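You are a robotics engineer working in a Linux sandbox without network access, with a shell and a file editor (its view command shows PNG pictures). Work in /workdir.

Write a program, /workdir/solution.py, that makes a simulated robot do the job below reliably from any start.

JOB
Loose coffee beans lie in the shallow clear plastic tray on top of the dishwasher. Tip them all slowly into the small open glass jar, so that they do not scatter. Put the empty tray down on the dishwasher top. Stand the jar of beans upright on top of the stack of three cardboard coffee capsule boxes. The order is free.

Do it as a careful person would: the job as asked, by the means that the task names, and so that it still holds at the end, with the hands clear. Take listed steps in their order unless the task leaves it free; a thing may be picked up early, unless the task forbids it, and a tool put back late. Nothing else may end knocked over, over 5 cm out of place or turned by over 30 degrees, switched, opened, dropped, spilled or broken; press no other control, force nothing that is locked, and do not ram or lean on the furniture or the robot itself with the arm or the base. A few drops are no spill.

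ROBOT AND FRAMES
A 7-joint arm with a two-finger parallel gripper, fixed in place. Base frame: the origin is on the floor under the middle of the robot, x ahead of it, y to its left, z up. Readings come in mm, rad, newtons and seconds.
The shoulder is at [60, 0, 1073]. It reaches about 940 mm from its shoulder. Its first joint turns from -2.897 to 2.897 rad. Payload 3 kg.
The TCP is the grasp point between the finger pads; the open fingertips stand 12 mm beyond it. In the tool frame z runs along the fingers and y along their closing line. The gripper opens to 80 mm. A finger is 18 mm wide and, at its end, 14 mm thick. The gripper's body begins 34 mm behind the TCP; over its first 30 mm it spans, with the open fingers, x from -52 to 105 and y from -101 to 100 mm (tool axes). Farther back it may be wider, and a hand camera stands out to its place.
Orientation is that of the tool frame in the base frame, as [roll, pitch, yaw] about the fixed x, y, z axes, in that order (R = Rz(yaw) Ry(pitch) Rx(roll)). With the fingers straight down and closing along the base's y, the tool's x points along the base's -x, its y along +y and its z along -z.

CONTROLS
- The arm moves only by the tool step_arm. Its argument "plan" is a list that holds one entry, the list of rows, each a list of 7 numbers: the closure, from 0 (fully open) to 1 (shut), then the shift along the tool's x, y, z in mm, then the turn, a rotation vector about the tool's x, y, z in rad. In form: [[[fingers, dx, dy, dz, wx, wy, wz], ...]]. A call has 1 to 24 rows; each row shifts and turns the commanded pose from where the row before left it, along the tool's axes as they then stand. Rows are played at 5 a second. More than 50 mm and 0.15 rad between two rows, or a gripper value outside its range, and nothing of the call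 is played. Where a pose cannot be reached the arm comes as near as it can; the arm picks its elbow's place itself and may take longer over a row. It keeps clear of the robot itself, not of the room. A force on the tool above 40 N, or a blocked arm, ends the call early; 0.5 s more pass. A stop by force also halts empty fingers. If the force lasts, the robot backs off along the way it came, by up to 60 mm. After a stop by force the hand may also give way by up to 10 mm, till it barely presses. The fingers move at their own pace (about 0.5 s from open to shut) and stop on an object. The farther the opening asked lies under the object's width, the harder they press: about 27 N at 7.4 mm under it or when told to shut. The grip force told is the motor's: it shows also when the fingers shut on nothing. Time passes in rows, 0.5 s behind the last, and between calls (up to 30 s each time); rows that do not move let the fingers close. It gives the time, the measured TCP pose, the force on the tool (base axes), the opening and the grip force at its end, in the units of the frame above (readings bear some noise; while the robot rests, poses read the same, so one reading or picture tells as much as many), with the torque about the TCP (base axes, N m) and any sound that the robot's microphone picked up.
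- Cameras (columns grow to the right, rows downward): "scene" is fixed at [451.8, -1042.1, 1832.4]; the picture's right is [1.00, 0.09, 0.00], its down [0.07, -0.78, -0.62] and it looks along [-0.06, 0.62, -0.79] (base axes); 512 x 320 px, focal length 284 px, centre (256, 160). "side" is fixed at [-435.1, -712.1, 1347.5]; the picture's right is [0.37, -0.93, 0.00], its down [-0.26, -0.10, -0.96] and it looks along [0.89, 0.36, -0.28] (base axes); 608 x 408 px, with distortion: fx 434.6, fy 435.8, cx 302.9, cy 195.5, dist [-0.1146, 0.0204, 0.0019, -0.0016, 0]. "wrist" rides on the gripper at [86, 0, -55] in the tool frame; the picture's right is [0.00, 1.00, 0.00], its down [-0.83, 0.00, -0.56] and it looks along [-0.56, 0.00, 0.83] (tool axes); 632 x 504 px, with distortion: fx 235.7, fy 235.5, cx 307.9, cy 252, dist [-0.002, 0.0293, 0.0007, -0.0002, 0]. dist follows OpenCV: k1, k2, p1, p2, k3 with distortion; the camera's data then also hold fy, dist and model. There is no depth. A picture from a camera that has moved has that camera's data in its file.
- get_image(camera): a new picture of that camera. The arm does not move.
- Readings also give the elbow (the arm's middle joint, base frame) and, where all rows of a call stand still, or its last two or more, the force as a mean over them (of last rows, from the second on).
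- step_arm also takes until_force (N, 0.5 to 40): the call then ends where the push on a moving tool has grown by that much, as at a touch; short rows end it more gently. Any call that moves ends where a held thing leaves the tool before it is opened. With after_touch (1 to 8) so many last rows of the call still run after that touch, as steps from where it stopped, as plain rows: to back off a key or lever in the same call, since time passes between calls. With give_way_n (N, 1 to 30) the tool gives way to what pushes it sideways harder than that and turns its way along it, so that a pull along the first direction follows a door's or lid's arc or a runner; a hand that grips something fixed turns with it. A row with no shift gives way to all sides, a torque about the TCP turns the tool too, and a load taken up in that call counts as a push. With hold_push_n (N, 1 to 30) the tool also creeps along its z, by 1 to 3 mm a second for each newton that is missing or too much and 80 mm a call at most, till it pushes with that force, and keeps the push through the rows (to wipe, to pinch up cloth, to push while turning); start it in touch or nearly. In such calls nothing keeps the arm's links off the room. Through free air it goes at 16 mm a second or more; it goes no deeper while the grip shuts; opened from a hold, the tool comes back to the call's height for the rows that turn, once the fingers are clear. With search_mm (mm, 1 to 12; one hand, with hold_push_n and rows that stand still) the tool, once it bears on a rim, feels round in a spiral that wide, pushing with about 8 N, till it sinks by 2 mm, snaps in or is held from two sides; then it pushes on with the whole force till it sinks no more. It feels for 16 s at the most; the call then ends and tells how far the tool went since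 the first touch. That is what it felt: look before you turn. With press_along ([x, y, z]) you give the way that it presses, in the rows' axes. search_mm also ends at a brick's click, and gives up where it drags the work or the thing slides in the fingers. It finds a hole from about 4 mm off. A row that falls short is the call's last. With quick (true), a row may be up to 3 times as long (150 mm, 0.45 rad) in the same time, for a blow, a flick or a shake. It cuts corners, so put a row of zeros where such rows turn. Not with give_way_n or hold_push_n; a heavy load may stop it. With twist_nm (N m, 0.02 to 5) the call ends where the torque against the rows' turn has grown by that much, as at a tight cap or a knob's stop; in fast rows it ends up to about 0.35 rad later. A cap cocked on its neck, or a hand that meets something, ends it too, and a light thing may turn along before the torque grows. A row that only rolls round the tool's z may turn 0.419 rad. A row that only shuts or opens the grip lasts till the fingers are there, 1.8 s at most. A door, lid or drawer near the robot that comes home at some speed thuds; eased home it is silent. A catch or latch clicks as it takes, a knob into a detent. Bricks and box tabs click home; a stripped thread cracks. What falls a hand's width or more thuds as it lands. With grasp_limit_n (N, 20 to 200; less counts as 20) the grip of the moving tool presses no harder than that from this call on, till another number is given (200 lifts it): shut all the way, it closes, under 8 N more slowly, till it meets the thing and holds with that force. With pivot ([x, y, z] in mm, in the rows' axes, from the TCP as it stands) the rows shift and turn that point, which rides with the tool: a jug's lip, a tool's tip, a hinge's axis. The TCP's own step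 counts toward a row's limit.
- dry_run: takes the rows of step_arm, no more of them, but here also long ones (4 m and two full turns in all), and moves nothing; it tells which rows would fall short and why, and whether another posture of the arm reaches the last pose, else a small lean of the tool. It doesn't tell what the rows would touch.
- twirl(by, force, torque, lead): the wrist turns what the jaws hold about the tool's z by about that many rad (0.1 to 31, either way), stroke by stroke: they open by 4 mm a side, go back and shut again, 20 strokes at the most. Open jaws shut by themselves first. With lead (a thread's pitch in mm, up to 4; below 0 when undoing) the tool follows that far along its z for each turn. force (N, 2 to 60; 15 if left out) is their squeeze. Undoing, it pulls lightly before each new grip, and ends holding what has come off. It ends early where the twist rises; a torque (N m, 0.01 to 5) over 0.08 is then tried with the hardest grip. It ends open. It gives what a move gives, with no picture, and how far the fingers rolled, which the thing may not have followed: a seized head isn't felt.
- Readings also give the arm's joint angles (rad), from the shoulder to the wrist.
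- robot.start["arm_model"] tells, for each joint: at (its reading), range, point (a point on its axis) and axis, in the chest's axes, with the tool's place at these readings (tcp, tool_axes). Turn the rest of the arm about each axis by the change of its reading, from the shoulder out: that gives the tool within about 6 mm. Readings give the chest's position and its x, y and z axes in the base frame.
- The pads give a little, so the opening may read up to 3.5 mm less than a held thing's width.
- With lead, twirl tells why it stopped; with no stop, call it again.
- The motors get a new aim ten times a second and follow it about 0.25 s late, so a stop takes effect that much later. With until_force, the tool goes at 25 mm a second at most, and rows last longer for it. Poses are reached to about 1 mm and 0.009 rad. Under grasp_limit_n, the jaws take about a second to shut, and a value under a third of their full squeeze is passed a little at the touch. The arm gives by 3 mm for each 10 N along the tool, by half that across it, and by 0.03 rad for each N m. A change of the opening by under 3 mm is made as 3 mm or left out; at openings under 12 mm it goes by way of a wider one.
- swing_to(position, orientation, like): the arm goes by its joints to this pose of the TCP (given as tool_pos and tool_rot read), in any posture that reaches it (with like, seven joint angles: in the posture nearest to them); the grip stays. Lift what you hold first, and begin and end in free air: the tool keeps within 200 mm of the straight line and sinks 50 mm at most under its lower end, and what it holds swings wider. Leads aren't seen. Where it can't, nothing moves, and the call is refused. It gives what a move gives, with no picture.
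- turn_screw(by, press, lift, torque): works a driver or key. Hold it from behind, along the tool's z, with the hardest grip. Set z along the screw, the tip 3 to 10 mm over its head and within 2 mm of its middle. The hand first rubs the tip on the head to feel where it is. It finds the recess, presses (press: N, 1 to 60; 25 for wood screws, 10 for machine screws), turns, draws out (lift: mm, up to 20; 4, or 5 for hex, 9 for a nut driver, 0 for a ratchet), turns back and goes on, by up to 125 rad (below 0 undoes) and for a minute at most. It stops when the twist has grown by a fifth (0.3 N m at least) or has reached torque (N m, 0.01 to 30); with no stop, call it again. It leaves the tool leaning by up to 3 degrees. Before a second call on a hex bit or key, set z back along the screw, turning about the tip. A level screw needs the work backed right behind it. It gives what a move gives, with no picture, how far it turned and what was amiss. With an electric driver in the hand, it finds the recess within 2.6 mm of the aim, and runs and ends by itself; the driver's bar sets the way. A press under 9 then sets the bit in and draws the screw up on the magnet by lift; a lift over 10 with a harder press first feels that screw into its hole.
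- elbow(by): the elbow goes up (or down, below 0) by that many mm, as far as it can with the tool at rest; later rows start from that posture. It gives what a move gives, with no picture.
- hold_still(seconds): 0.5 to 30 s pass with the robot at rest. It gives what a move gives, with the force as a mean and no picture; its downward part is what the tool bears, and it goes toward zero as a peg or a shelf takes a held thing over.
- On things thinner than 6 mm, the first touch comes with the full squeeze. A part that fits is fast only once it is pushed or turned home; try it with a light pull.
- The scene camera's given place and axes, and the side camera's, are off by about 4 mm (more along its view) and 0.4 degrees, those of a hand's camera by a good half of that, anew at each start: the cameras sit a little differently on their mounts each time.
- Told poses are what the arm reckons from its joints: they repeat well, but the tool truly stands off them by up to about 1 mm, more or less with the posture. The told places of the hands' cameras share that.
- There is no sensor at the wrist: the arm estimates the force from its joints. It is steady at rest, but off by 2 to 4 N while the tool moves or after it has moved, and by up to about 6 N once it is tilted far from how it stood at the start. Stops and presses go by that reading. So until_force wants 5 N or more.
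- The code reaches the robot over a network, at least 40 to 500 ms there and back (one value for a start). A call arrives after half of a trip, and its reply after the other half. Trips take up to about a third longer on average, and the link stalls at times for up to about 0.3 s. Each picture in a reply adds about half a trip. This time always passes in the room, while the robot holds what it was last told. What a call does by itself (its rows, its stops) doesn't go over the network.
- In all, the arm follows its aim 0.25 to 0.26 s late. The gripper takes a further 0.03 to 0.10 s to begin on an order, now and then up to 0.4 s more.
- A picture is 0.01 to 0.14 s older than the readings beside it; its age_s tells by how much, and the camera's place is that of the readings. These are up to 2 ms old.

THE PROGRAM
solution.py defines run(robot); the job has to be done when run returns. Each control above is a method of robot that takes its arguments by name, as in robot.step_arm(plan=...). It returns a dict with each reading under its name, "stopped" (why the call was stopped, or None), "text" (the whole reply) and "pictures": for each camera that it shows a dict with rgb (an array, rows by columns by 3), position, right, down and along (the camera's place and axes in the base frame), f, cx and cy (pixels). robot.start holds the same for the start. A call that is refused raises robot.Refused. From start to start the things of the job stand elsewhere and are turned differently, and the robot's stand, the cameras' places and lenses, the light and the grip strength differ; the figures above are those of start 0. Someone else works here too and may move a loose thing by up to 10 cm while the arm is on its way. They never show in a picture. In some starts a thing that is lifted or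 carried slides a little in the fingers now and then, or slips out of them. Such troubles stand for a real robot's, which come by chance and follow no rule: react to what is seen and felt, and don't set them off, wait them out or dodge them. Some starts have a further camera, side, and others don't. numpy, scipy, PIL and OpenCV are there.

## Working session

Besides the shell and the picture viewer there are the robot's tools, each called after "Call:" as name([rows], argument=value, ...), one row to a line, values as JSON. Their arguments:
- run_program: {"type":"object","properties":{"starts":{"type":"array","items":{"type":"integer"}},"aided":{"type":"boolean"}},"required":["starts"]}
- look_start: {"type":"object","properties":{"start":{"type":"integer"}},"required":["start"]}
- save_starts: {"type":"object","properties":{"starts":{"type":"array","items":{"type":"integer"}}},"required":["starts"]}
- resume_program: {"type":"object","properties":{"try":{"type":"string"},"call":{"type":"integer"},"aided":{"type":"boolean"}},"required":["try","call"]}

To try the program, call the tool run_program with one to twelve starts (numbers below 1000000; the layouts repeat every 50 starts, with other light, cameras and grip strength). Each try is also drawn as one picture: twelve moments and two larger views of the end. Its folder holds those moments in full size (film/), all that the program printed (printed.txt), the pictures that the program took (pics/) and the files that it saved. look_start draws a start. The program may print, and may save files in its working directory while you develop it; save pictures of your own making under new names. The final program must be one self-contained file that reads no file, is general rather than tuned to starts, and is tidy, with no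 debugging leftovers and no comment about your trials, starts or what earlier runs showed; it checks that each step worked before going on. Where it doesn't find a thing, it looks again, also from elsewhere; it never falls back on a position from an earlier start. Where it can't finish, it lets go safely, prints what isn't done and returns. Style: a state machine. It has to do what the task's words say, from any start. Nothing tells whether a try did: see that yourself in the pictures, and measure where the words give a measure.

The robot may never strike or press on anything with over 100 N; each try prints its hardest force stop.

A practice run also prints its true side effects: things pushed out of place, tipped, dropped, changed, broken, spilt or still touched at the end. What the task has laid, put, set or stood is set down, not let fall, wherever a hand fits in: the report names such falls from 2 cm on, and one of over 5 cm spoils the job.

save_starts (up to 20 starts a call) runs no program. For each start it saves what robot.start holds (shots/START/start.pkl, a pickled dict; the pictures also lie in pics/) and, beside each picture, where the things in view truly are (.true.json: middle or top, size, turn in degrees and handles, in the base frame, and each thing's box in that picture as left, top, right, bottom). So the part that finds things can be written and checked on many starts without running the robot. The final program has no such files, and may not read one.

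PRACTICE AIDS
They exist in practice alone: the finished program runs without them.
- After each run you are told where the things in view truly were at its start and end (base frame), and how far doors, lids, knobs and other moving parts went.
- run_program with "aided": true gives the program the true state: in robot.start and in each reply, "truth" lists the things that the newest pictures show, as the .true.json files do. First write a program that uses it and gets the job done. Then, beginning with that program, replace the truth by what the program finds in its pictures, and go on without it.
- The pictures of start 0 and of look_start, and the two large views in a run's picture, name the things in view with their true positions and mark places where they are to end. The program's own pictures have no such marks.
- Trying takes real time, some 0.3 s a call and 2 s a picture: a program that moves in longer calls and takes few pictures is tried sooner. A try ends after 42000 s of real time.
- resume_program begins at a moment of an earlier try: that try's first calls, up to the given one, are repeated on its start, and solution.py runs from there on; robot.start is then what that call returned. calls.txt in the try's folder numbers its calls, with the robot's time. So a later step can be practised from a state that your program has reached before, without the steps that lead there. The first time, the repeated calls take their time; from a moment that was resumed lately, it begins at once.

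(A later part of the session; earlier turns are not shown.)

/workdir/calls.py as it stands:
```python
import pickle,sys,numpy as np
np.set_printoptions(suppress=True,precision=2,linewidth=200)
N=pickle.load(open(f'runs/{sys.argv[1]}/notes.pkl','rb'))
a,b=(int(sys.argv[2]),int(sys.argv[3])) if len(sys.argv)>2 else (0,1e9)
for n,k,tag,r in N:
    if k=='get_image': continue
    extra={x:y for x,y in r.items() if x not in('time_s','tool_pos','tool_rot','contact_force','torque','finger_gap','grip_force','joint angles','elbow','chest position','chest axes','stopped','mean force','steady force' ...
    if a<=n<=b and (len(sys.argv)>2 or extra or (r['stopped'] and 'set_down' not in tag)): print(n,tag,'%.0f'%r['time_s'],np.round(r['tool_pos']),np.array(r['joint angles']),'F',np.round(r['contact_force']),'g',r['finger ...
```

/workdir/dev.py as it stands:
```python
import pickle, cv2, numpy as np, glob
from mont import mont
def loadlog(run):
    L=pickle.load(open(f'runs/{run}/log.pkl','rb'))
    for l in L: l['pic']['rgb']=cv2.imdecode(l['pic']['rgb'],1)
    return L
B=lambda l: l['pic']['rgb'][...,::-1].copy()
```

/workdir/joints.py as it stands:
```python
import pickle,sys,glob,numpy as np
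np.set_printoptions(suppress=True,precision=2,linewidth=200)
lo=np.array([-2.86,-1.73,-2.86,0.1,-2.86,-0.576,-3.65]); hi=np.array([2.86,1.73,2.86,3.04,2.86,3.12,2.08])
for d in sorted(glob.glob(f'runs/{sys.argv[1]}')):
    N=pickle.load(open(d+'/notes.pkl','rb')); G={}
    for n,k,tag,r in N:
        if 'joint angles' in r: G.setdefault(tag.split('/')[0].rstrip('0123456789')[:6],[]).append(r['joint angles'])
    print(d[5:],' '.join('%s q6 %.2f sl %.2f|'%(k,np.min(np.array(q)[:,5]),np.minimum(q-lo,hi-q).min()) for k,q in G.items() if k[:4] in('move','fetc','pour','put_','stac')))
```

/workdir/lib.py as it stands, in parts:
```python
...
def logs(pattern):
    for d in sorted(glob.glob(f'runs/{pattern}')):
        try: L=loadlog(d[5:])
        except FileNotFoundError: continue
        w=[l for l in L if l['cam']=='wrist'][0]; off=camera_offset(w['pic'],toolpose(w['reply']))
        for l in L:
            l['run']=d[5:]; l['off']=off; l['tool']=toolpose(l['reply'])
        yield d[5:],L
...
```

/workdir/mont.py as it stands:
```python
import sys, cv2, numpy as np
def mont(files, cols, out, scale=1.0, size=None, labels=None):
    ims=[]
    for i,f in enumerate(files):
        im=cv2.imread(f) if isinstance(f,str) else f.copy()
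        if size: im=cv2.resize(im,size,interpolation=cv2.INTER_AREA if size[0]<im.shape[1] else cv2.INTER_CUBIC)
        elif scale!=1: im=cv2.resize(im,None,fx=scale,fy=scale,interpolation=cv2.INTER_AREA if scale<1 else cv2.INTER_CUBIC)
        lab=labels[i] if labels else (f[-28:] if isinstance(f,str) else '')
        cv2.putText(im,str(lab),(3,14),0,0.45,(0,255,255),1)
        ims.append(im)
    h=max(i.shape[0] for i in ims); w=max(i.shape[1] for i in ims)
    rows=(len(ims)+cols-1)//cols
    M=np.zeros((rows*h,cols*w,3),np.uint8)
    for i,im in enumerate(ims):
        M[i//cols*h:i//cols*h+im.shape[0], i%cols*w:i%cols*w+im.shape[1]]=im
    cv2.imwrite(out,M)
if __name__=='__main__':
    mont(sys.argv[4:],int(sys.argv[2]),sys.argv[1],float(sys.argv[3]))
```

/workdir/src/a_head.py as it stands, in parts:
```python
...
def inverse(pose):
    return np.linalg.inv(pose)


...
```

Call:
run_program(starts=[62,65,66,67,68,69,70,71], aided=true)

```text
start 62: the program ran to its end; ended at 480 s after 225 calls; force stops 0; side effects: spilled 3 ml or g; food box was dropped, not set down; something was spilt; picture: runs/014_start62/film.png
truly, at the start (base frame, mm): food box middle [338.0, -605.0, 880.0], turned -168.0 degrees; yoghurt jar middle [431.0, -344.0, 885.0], turned -10.0 degrees; dishwasher top top [385.0, -490.0, 850.0], turned -90.0 degrees; sealed box of medium roast capsules middle [788.0, -267.0, 1072.0], turned -90.0 degrees
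truly, at the end (base frame, mm): food box middle [-721.0, -359.0, 30.0], turned -123.0 degrees; yoghurt jar middle [412.0, -275.0, 885.0], turned -9.0 degrees; dishwasher top top [385.0, -490.0, 850.0], turned -90.0 degrees; sealed box of medium roast capsules middle [788.0, -267.0, 1072.0], turned -90.0 degrees; dishwasher start button middle [262.0, -318.0, 792.0], slid to -0.0 (shut 0.0, open 3.0); dishwasher programme dial middle [256.0, -268.0, 790.0], turned to 0.0 degrees (shut 0.0, open 120.0); kettle switch middle [552.0, -607.0, 888.0], turned to 0.0 degrees (shut 0.0, open 14.0); glass kettle middle [601.0, -661.0, 973.0], turned 132.0 degrees; capsule lid middle [600.0, -492.0, 1099.0], turned to -0.0 degrees (shut 0.0, open 85.0); kettle base middle [625.0, -688.0, 861.0], turned 132.0 degrees; dishwasher door middle [287.0, -490.0, 480.0], turned to 0.0 degrees (shut 0.0, open 88.0); coffee machine middle [669.0, -501.0, 973.0], turned -97.0 degrees; kettle lid middle [622.0, -686.0, 1074.0], turned to -0.0 degrees (shut 0.0, open 82.0)
truly, parts that move: capsule lid turns from 0 (shut) to 85 (open) degrees: -0 at the start, -0 to -0 on the way, -0 at the end; coffee machine espresso button slides from 0 (shut) to 3 (open) mm: -0 at the start, -0 to -0 on the way, -0 at the end; coffee machine power button slides from 0 (shut) to 3 (open) mm: -0 at the start, -0 to -0 on the way, -0 at the end; coffee machine lungo button slides from 0 (shut) to 3 (open) mm: -0 at the start, -0 to -0 on the way, -0 at the end; kettle lid turns from 0 (shut) to 82 (open) degrees: -0 at the start, -0 to -0 on the way, -0 at the end; kettle switch turns from 0 (shut) to 14 (open) degrees: 0 at the start, 0 to 0 on the way, 0 at the end; dishwasher programme dial turns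 from 0 (shut) to 120 (open) degrees: 0 at the start, 0 to 0 on the way, 0 at the end; dishwasher door turns from 0 (shut) to 88 (open) degrees: 0 at the start, 0 to 0 on the way, 0 at the end
fetch_tray: the tray slid in the fingers
let_go: nothing bears the tray
let_go: nothing bears the tray
 stop 47 survey/confirm/view/travel stopped in row 7: the held thing left the tool; the commande
survey: the arm did not get to its goal
let_go: nothing bears the tray
let_go: nothing bears the tray
survey: the tray is not found
let_go: nothing bears the tray
let_go: nothing bears the tray
survey: the tray is not found
let_go: nothing bears the tray
let_go: nothing bears the tray
survey: the tray is not found
let_go: nothing bears the tray
let_go: nothing bears the tray
survey: the tray is not found
let_go: nothing bears the tray
let_go: nothing bears the tray
survey: the tray is not found
let_go: nothing bears the tray
let_go: nothing bears the tray
survey: the tray is not found
let_go: nothing bears the tray
let_go: nothing bears the tray
not done: the beans are not all in the jar
not done: the jar is not on the stack

start 65: the program ran to its end; ended at 159 s after 98 calls; force stops 0; side effects: none; picture: runs/014_start65/film.png
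truly, at the start (base frame, mm): food box middle [309.0, -775.0, 880.0], turned -133.0 degrees; yoghurt jar middle [244.0, -500.0, 885.0], turned -33.0 degrees; dishwasher top top [335.0, -540.0, 850.0], turned -90.0 degrees; sealed box of medium roast capsules middle [738.0, -317.0, 1072.0], turned -90.0 degrees
truly, at the end (base frame, mm): food box middle [323.0, -712.0, 880.0], turned -119.0 degrees; yoghurt jar middle [727.0, -319.0, 1152.0], turned -32.0 degrees; dishwasher top top [335.0, -540.0, 850.0], turned -90.0 degrees; sealed box of medium roast capsules middle [739.0, -317.0, 1072.0], turned -90.0 degrees; capsule lid middle [550.0, -542.0, 1099.0], turned to -0.0 degrees (shut 0.0, open 85.0); coffee machine power button middle [665.0, -526.0, 1098.0], slid to -0.0 (shut 0.0, open 3.0); coffee machine espresso button middle [661.0, -556.0, 1098.0], slid to -0.0 (shut 0.0, open 3.0); coffee machine lungo button middle [657.0, -587.0, 1098.0], slid to -0.0 (shut 0.0, open 3.0); dishwasher plug middle [845.0, -374.0, 1121.0], turned -90.0 degrees; water tank lid middle [734.0, -566.0, 1093.0], turned -90.0 degrees; coffee machine plug middle [845.0, -299.0, 1121.0], turned -90.0 degrees; kettle plug middle [845.0, -448.0, 1121.0], turned -90.0 degrees; sealed box of mild roast capsules middle [738.0, -319.0, 983.0], turned -89.0 degrees; coffee machine middle [619.0, -551.0, 973.0], turned -97.0 degrees; coffee machine water tank middle [734.0, -566.0, 977.0], turned -90.0 degrees; kettle lid middle [572.0, -736.0, 1074.0], turned to -0.0 degrees (shut 0.0, open 82.0)
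truly, parts that move: capsule lid turns from 0 (shut) to 85 (open) degrees: -0 at the start, -0 to -0 on the way, -0 at the end; coffee machine power button slides from 0 (shut) to 3 (open) mm: -0 at the start, -0 to -0 on the way, -0 at the end; coffee machine espresso button slides from 0 (shut) to 3 (open) mm: -0 at the start, -0 to -0 on the way, -0 at the end; coffee machine lungo button slides from 0 (shut) to 3 (open) mm: -0 at the start, -0 to -0 on the way, -0 at the end; kettle lid turns from 0 (shut) to 82 (open) degrees: -0 at the start, -0 to -0 on the way, -0 at the end; kettle switch turns from 0 (shut) to 14 (open) degrees: 0 at the start, 0 to 0 on the way, 0 at the end; dishwasher programme dial turns from 0 (shut) to 120 (open) degrees: 0 at the start, 0 to 0 on the way, 0 at the end; dishwasher start button slides from 0 (shut) to 3 (open) mm: -0 at the start, -0 to -0 on the way, -0 at the end

start 66: the program ran to its end; ended at 170 s after 99 calls; force stops 0; side effects: none; picture: runs/014_start66/film.png
truly, at the start (base frame, mm): food box middle [232.0, -779.0, 880.0], turned 43.0 degrees; yoghurt jar middle [315.0, -345.0, 885.0], turned 177.0 degrees; dishwasher top top [285.0, -540.0, 850.0], turned -90.0 degrees; sealed box of medium roast capsules middle [688.0, -317.0, 1072.0], turned -90.0 degrees; capsule lid middle [500.0, -542.0, 1099.0], turned to -0.0 degrees (shut 0.0, open 85.0); coffee machine power button middle [615.0, -526.0, 1098.0], slid to -0.0 (shut 0.0, open 3.0); coffee machine plug middle [795.0, -299.0, 1121.0], turned -90.0 degrees
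truly, at the end (base frame, mm): food box middle [272.0, -569.0, 880.0], turned 60.0 degrees; yoghurt jar middle [675.0, -319.0, 1152.0], turned 178.0 degrees; dishwasher top top [285.0, -540.0, 850.0], turned -90.0 degrees; sealed box of medium roast capsules middle [688.0, -317.0, 1072.0], turned -90.0 degrees; coffee machine plug middle [795.0, -299.0, 1121.0], turned -90.0 degrees; dishwasher plug middle [795.0, -374.0, 1121.0], turned -90.0 degrees; kettle plug middle [795.0, -448.0, 1121.0], turned -90.0 degrees; coffee machine power button middle [615.0, -526.0, 1098.0], slid to -0.0 (shut 0.0, open 3.0); sealed box of mild roast capsules middle [688.0, -319.0, 983.0], turned -89.0 degrees; capsule lid middle [500.0, -542.0, 1099.0], turned to -0.0 degrees (shut 0.0, open 85.0); coffee machine espresso button middle [611.0, -556.0, 1098.0], slid to -0.0 (shut 0.0, open 3.0); coffee machine lungo button middle [607.0, -587.0, 1098.0], slid to -0.0 (shut 0.0, open 3.0); water tank lid middle [684.0, -566.0, 1093.0], turned -90.0 degrees; sealed box of dark roast capsules middle [688.0, -317.0, 894.0], turned -89.0 degrees; dishwasher cord middle [789.0, -382.0, 944.0]; coffee machine cord middle [744.0, -366.0, 913.0]
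truly, parts that move: capsule lid turns from 0 (shut) to 85 (open) degrees: -0 at the start, -0 to -0 on the way, -0 at the end; coffee machine power button slides from 0 (shut) to 3 (open) mm: -0 at the start, -0 to -0 on the way, -0 at the end; coffee machine lungo button slides from 0 (shut) to 3 (open) mm: -0 at the start, -0 to -0 on the way, -0 at the end; coffee machine espresso button slides from 0 (shut) to 3 (open) mm: -0 at the start, -0 to -0 on the way, -0 at the end; kettle lid turns from 0 (shut) to 82 (open) degrees: -0 at the start, -0 to -0 on the way, -0 at the end; kettle switch turns from 0 (shut) to 14 (open) degrees: 0 at the start, 0 to 0 on the way, 0 at the end; dishwasher programme dial turns from 0 (shut) to 120 (open) degrees: 0 at the start, 0 to 0 on the way, 0 at the end; dishwasher start button slides from 0 (shut) to 3 (open) mm: -0 at the start, -0 to -0 on the way, -0 at the end

start 67: the program ran to its end; ended at 584 s after 289 calls; force stops 0; side effects: none; picture: runs/014_start67/film.png
truly, at the start (base frame, mm): food box middle [333.0, -679.0, 880.0], turned -94.0 degrees; yoghurt jar middle [360.0, -441.0, 885.0], turned 0.0 degrees; dishwasher top top [335.0, -490.0, 850.0], turned -90.0 degrees; sealed box of medium roast capsules middle [738.0, -267.0, 1072.0], turned -90.0 degrees; capsule lid middle [550.0, -492.0, 1099.0], turned to -0.0 degrees (shut 0.0, open 85.0)
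truly, at the end (base frame, mm): food box middle [322.0, -662.0, 880.0], turned -120.0 degrees; yoghurt jar middle [445.0, -311.0, 885.0], turned 56.0 degrees; dishwasher top top [335.0, -490.0, 850.0], turned -90.0 degrees; sealed box of medium roast capsules middle [738.0, -267.0, 1072.0], turned -90.0 degrees; capsule lid middle [550.0, -492.0, 1099.0], turned to -0.0 degrees (shut 0.0, open 85.0); coffee machine middle [619.0, -501.0, 973.0], turned -97.0 degrees; dishwasher start button middle [213.0, -318.0, 792.0], slid to -0.0 (shut 0.0, open 3.0); dishwasher programme dial middle [206.0, -268.0, 790.0], turned to 0.0 degrees (shut 0.0, open 120.0); sealed box of mild roast capsules middle [738.0, -269.0, 983.0], turned -89.0 degrees; dishwasher power button middle [213.0, -218.0, 792.0], slid to -0.0 (shut 0.0, open 3.0); sealed box of dark roast capsules middle [738.0, -267.0, 894.0], turned -89.0 degrees; kettle switch middle [502.0, -607.0, 888.0], turned to 0.0 degrees (shut 0.0, open 14.0); coffee machine cord middle [794.0, -315.0, 913.0]; coffee machine water tank middle [734.0, -515.0, 977.0], turned -90.0 degrees; water tank lid middle [734.0, -515.0, 1093.0], turned -90.0 degrees; glass kettle middle [551.0, -661.0, 973.0], turned 132.0 degrees
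truly, parts that move: capsule lid turns from 0 (shut) to 85 (open) degrees: -0 at the start, -0 to -0 on the way, -0 at the end; kettle lid turns from 0 (shut) to 82 (open) degrees: -0 at the start, -0 to -0 on the way, -0 at the end; kettle switch turns from 0 (shut) to 14 (open) degrees: 0 at the start, 0 to 0 on the way, 0 at the end; coffee machine power button slides from 0 (shut) to 3 (open) mm: -0 at the start, -0 to -0 on the way, -0 at the end; dishwasher start button slides from 0 (shut) to 3 (open) mm: -0 at the start, -0 to -0 on the way, -0 at the end; dishwasher programme dial turns from 0 (shut) to 120 (open) degrees: 0 at the start, 0 to 0 on the way, 0 at the end; dishwasher power button slides from 0 (shut) to 3 (open) mm: -0 at the start, -0 to -0 on the way, -0 at the end; dishwasher door turns from 0 (shut) to 88 (open) degrees: 0 at the start, 0 to 0 on the way, 0 at the end
move_jar: the jar is no longer where it was
stack_jar: the jar slid in the fingers
stack_jar: the arm was stopped while carrying the jar
stack_jar: the arm was stopped while carrying the jar
stack_jar: the arm was stopped while carrying the jar
stack_jar: the arm cannot carry the jar that way
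stack_jar: the arm was stopped while carrying the jar
stack_jar: the arm was stopped while carrying the jar
not done: the jar is not on the stack

start 68: the program ran to its end; ended at 248 s after 139 calls; force stops 0; side effects: none; picture: runs/014_start68/film.png
truly, at the start (base frame, mm): food box middle [295.0, -604.0, 880.0], turned -41.0 degrees; yoghurt jar middle [341.0, -440.0, 885.0], turned -128.0 degrees; dishwasher top top [335.0, -540.0, 850.0], turned -90.0 degrees; sealed box of medium roast capsules middle [738.0, -317.0, 1072.0], turned -90.0 degrees; capsule lid middle [550.0, -542.0, 1099.0], turned to -0.0 degrees (shut 0.0, open 85.0); coffee machine power button middle [665.0, -526.0, 1098.0], slid to -0.0 (shut 0.0, open 3.0)
truly, at the end (base frame, mm): food box middle [318.0, -571.0, 880.0], turned -121.0 degrees; yoghurt jar middle [726.0, -319.0, 1152.0], turned -134.0 degrees; dishwasher top top [335.0, -540.0, 850.0], turned -90.0 degrees; sealed box of medium roast capsules middle [738.0, -317.0, 1072.0], turned -90.0 degrees; capsule lid middle [550.0, -542.0, 1099.0], turned to -0.0 degrees (shut 0.0, open 85.0); coffee machine power button middle [665.0, -526.0, 1098.0], slid to -0.0 (shut 0.0, open 3.0); coffee machine espresso button middle [661.0, -556.0, 1098.0], slid to -0.0 (shut 0.0, open 3.0); coffee machine lungo button middle [657.0, -587.0, 1098.0], slid to -0.0 (shut 0.0, open 3.0); dishwasher plug middle [845.0, -374.0, 1121.0], turned -90.0 degrees; water tank lid middle [734.0, -566.0, 1093.0], turned -90.0 degrees; coffee machine plug middle [845.0, -299.0, 1121.0], turned -90.0 degrees; kettle plug middle [845.0, -448.0, 1121.0], turned -90.0 degrees; sealed box of mild roast capsules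 middle [738.0, -319.0, 983.0], turned -89.0 degrees; coffee machine middle [619.0, -551.0, 973.0], turned -97.0 degrees; coffee machine water tank middle [734.0, -566.0, 977.0], turned -90.0 degrees; kettle lid middle [572.0, -736.0, 1074.0], turned to -0.0 degrees (shut 0.0, open 82.0)
truly, parts that move: capsule lid turns from 0 (shut) to 85 (open) degrees: -0 at the start, -0 to -0 on the way, -0 at the end; coffee machine power button slides from 0 (shut) to 3 (open) mm: -0 at the start, -0 to -0 on the way, -0 at the end; coffee machine espresso button slides from 0 (shut) to 3 (open) mm: -0 at the start, -0 to -0 on the way, -0 at the end; coffee machine lungo button slides from 0 (shut) to 3 (open) mm: -0 at the start, -0 to -0 on the way, -0 at the end; kettle lid turns from 0 (shut) to 82 (open) degrees: -0 at the start, -0 to -0 on the way, -0 at the end; kettle switch turns from 0 (shut) to 14 (open) degrees: 0 at the start, 0 to 0 on the way, 0 at the end; dishwasher programme dial turns from 0 (shut) to 120 (open) degrees: 0 at the start, 0 to 0 on the way, 0 at the end; dishwasher door turns from 0 (shut) to 88 (open) degrees: 0 at the start, 0 to 0 on the way, 0 at the end
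move_jar: the jar slid in the fingers
fetch_tray: the tray is no longer where it was

start 69: the program ran to its end; ended at 394 s after 174 calls; force stops 0; side effects: none; picture: runs/014_start69/film.png
truly, at the start (base frame, mm): food box middle [251.0, -595.0, 880.0], turned -76.0 degrees; yoghurt jar middle [352.0, -363.0, 885.0], turned 12.0 degrees; dishwasher top top [285.0, -540.0, 850.0], turned -90.0 degrees; sealed box of medium roast capsules middle [688.0, -317.0, 1072.0], turned -90.0 degrees; capsule lid middle [500.0, -542.0, 1099.0], turned to -0.0 degrees (shut 0.0, open 85.0); coffee machine power button middle [615.0, -525.0, 1098.0], slid to -0.0 (shut 0.0, open 3.0); coffee machine espresso button middle [611.0, -556.0, 1098.0], slid to -0.0 (shut 0.0, open 3.0); coffee machine plug middle [795.0, -299.0, 1121.0], turned -90.0 degrees; dishwasher plug middle [795.0, -374.0, 1121.0], turned -90.0 degrees; sealed box of mild roast capsules middle [688.0, -319.0, 983.0], turned -89.0 degrees; coffee machine lungo button middle [607.0, -587.0, 1098.0], slid to -0.0 (shut 0.0, open 3.0); kettle plug middle [795.0, -448.0, 1121.0], turned -90.0 degrees; water tank lid middle [684.0, -565.0, 1093.0], turned -90.0 degrees
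truly, at the end (base frame, mm): food box middle [272.0, -574.0, 880.0], turned -89.0 degrees; yoghurt jar middle [677.0, -318.0, 1152.0], turned 21.0 degrees; dishwasher top top [285.0, -540.0, 850.0], turned -90.0 degrees; sealed box of medium roast capsules middle [688.0, -317.0, 1072.0], turned -90.0 degrees; coffee machine plug middle [795.0, -299.0, 1121.0], turned -90.0 degrees; dishwasher plug middle [795.0, -374.0, 1121.0], turned -90.0 degrees; kettle plug middle [795.0, -448.0, 1121.0], turned -90.0 degrees; coffee machine power button middle [615.0, -525.0, 1098.0], slid to -0.0 (shut 0.0, open 3.0); sealed box of mild roast capsules middle [688.0, -319.0, 983.0], turned -89.0 degrees; capsule lid middle [500.0, -542.0, 1099.0], turned to -0.0 degrees (shut 0.0, open 85.0); coffee machine espresso button middle [611.0, -556.0, 1098.0], slid to -0.0 (shut 0.0, open 3.0); coffee machine lungo button middle [607.0, -587.0, 1098.0], slid to -0.0 (shut 0.0, open 3.0); water tank lid middle [684.0, -565.0, 1093.0], turned -90.0 degrees; sealed box of dark roast capsules middle [688.0, -317.0, 894.0], turned -89.0 degrees; dishwasher cord middle [789.0, -382.0, 944.0]; coffee machine cord middle [744.0, -365.0, 913.0]
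truly, parts that move: capsule lid turns from 0 (shut) to 85 (open) degrees: -0 at the start, -0 to -0 on the way, -0 at the end; coffee machine power button slides from 0 (shut) to 3 (open) mm: -0 at the start, -0 to -0 on the way, -0 at the end; coffee machine espresso button slides from 0 (shut) to 3 (open) mm: -0 at the start, -0 to -0 on the way, -0 at the end; coffee machine lungo button slides from 0 (shut) to 3 (open) mm: -0 at the start, -0 to -0 on the way, -0 at the end; kettle lid turns from 0 (shut) to 82 (open) degrees: -0 at the start, -0 to -0 on the way, -0 at the end; kettle switch turns from 0 (shut) to 14 (open) degrees: 0 at the start, 0 to 0 on the way, 0 at the end; dishwasher programme dial turns from 0 (shut) to 120 (open) degrees: 0 at the start, 0 to 0 on the way, 0 at the end; dishwasher door turns from 0 (shut) to 88 (open) degrees: 0 at the start, 0 to 0 on the way, 0 at the end
move_jar: the jar slid in the fingers
 ?held 117 stack_jar/carry/advance/check_grip 0.48 7.0 [ 0.31  0.48 25.43]
stack_jar: the jar slid in the fingers
stack_jar: the jar slid in the fingers

start 70: the program ran to its end; ended at 258 s after 124 calls; force stops 0; side effects: none; picture: runs/014_start70/film.png
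truly, at the start (base frame, mm): food box middle [288.0, -619.0, 880.0], turned -90.0 degrees; yoghurt jar middle [374.0, -348.0, 885.0], turned 73.0 degrees; dishwasher top top [285.0, -540.0, 850.0], turned -90.0 degrees; sealed box of medium roast capsules middle [688.0, -317.0, 1072.0], turned -90.0 degrees
truly, at the end (base frame, mm): food box middle [269.0, -575.0, 880.0], turned -90.0 degrees; yoghurt jar middle [676.0, -317.0, 1152.0], turned 72.0 degrees; dishwasher top top [285.0, -540.0, 850.0], turned -90.0 degrees; sealed box of medium roast capsules middle [688.0, -317.0, 1072.0], turned -90.0 degrees; coffee machine plug middle [795.0, -299.0, 1121.0], turned -90.0 degrees; dishwasher plug middle [795.0, -374.0, 1121.0], turned -90.0 degrees; kettle plug middle [795.0, -448.0, 1121.0], turned -90.0 degrees; coffee machine power button middle [615.0, -525.0, 1098.0], slid to -0.0 (shut 0.0, open 3.0); sealed box of mild roast capsules middle [688.0, -319.0, 983.0], turned -89.0 degrees; capsule lid middle [500.0, -542.0, 1099.0], turned to -0.0 degrees (shut 0.0, open 85.0); coffee machine espresso button middle [611.0, -556.0, 1098.0], slid to -0.0 (shut 0.0, open 3.0); coffee machine lungo button middle [607.0, -587.0, 1098.0], slid to -0.0 (shut 0.0, open 3.0); water tank lid middle [684.0, -565.0, 1093.0], turned -90.0 degrees; sealed box of dark roast capsules middle [688.0, -317.0, 894.0], turned -89.0 degrees; dishwasher cord middle [789.0, -382.0, 944.0]; coffee machine cord middle [744.0, -365.0, 913.0]
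truly, parts that move: capsule lid turns from 0 (shut) to 85 (open) degrees: -0 at the start, -0 to -0 on the way, -0 at the end; coffee machine espresso button slides from 0 (shut) to 3 (open) mm: -0 at the start, -0 to -0 on the way, -0 at the end; coffee machine power button slides from 0 (shut) to 3 (open) mm: -0 at the start, -0 to -0 on the way, -0 at the end; coffee machine lungo button slides from 0 (shut) to 3 (open) mm: -0 at the start, -0 to -0 on the way, -0 at the end; kettle lid turns from 0 (shut) to 82 (open) degrees: -0 at the start, -0 to -0 on the way, -0 at the end; kettle switch turns from 0 (shut) to 14 (open) degrees: 0 at the start, 0 to 0 on the way, 0 at the end; dishwasher programme dial turns from 0 (shut) to 120 (open) degrees: 0 at the start, 0 to 0 on the way, 0 at the end; dishwasher door turns from 0 (shut) to 88 (open) degrees: 0 at the start, 0 to 0 on the way, 0 at the end
move_jar: the jar is no longer where it was

start 71: the program ran to its end; ended at 155 s after 93 calls; force stops 0; side effects: none; picture: runs/014_start71/film.png
truly, at the start (base frame, mm): food box middle [350.0, -500.0, 880.0], turned -174.0 degrees; yoghurt jar middle [399.0, -291.0, 885.0], turned -177.0 degrees; dishwasher top top [335.0, -540.0, 850.0], turned -90.0 degrees; sealed box of medium roast capsules middle [738.0, -317.0, 1072.0], turned -90.0 degrees; capsule lid middle [550.0, -542.0, 1099.0], turned to -0.0 degrees (shut 0.0, open 85.0)
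truly, at the end (base frame, mm): food box middle [320.0, -493.0, 880.0], turned -120.0 degrees; yoghurt jar middle [728.0, -316.0, 1152.0], turned -120.0 degrees; dishwasher top top [335.0, -540.0, 850.0], turned -90.0 degrees; sealed box of medium roast capsules middle [740.0, -318.0, 1072.0], turned -90.0 degrees; capsule lid middle [550.0, -542.0, 1099.0], turned to -0.0 degrees (shut 0.0, open 85.0); coffee machine power button middle [665.0, -525.0, 1098.0], slid to -0.0 (shut 0.0, open 3.0); coffee machine plug middle [845.0, -299.0, 1121.0], turned -90.0 degrees; coffee machine espresso button middle [661.0, -556.0, 1098.0], slid to -0.0 (shut 0.0, open 3.0); dishwasher plug middle [845.0, -374.0, 1121.0], turned -90.0 degrees; sealed box of mild roast capsules middle [739.0, -319.0, 983.0], turned -89.0 degrees; coffee machine lungo button middle [657.0, -587.0, 1098.0], slid to -0.0 (shut 0.0, open 3.0); kettle plug middle [845.0, -448.0, 1121.0], turned -90.0 degrees; water tank lid middle [734.0, -565.0, 1093.0], turned -90.0 degrees; coffee machine middle [619.0, -551.0, 973.0], turned -97.0 degrees
truly, parts that move: capsule lid turns from 0 (shut) to 85 (open) degrees: -0 at the start, -0 to -0 on the way, -0 at the end; kettle lid turns from 0 (shut) to 82 (open) degrees: -0 at the start, -0 to -0 on the way, -0 at the end; kettle switch turns from 0 (shut) to 14 (open) degrees: 0 at the start, 0 to 0 on the way, 0 at the end; coffee machine power button slides from 0 (shut) to 3 (open) mm: -0 at the start, -0 to -0 on the way, -0 at the end; dishwasher programme dial turns from 0 (shut) to 120 (open) degrees: 0 at the start, 0 to 0 on the way, 0 at the end; dishwasher door turns from 0 (shut) to 88 (open) degrees: 0 at the start, 0 to 0 on the way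, 0 at the end; coffee machine espresso button slides from 0 (shut) to 3 (open) mm: -0 at the start, -0 to -0 on the way, -0 at the end; coffee machine lungo button slides from 0 (shut) to 3 (open) mm: -0 at the start, -0 to -0 on the way, -0 at the end
```

```bash
cd /workdir
python3 calls.py 014_start62 28 48 | cut -c1-140; python3 - <<'E'
from lib import *
for run,L in logs('014_start62'):
    idx=[i for i,l in enumerate(L) if 33<l['call']<48]
    for i in idx:
        l=L[i]; t=l['truth']['food box']; print(i,l['call'],l['name'],t['centre'],t['tilt'],None if l['grip'] is None else (l['tool']@inverse(l['grip']))[:3,3].round())
    mont([B(L[i]) for i in idx[:4]],4,'v/a.png',0.7,labels=[L[i]['name'] for i in idx])
E
python3 calls.py 014_start67 | cut -c1-330
```

```text
28 move_jar/set_down 54 [ 412. -275.  888.] [-0.25  0.04 -0.41  2.57  0.04  0.53 -2.01] F [1. 3. 4.] g 59.6 stopped in row 9: the force on t
30 move_jar/set_down/release 56 [ 411. -275.  888.] [-0.25  0.04 -0.41  2.57  0.04  0.53 -2.01] F [0. 2. 3.] g 79.8  
31 move_jar/set_down/release 58 [ 412. -275.  953.] [-0.26 -0.13 -0.41  2.54 -0.07  0.72 -1.93] F [-0. -1.  0.] g 79.8  
33 fetch_tray/pick_up/travel 64 [ 390. -404.  960.] [-0.41  0.08 -0.52  2.31  0.36  0.78 -0.63] F [1. 3. 4.] g 39.7  
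34 fetch_tray/pick_up/travel 70 [ 325. -542.  962.] [-0.58  0.33 -0.67  2.04  0.89  0.92  0.68] F [0. 2. 3.] g 39.7  
35 fetch_tray/pick_up/travel 72 [ 304. -570.  964.] [-0.62  0.38 -0.7   2.    0.99  0.95  0.97] F [2. 1. 2.] g 39.7  
37 fetch_tray/pick_up 73 [ 307. -572.  964.] [-0.62  0.39 -0.7   1.99  0.99  0.96  0.98] F [2. 1. 2.] g 39.7  
19 36 fetch_tray/pick_up [338.0, -605.0, 880.0] 0 [ 323. -570.  932.]
20 38 fetch_tray/pick_up [338.0, -605.0, 880.0] 0 [ 327. -571.  932.]
21 41 fetch_tray/pick_up [338.0, -605.0, 880.0] 0 [ 325. -571.  867.]
22 44 fetch_tray/pick_up/advance/check_grip [336.0, -605.0, 888.0] 6 [ 339. -605.  872.]Traceback (most recent call last):
  File "/workdir/calls.py", line 8, in <module>
    if a<=n<=b and (len(sys.argv)>2 or extra or (r['stopped'] and 'set_down' not in tag)): print(n,tag,'%.0f'%r['time_s'],np.round(r['tool_pos']),np.array(r['joint angles']),'F',np.round(r['contact_force']),'g',r['finger_gap'],(r['stopped'] or '')[:40],str(extra)[:200] if extra else '')
                                                                                                              ~^^^^^^^^^^
KeyError: 'time_s'
Traceback (most recent call last):
  File "/workdir/calls.py", line 8, in <module>
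    if a<=n<=b and (len(sys.argv)>2 or extra or (r['stopped'] and 'set_down' not in tag)): print(n,tag,'%.0f'%r['time_s'],np.round(r['tool_pos']),np.array(r['joint angles']),'F',np.round(r['contact_force']),'g',r['finger_gap'],(r['stopped'] or '')[:40],str(extra)[:200] if extra else '')
                                                                                                              ~^^^^^^^^^^
KeyError: 'time_s'
```

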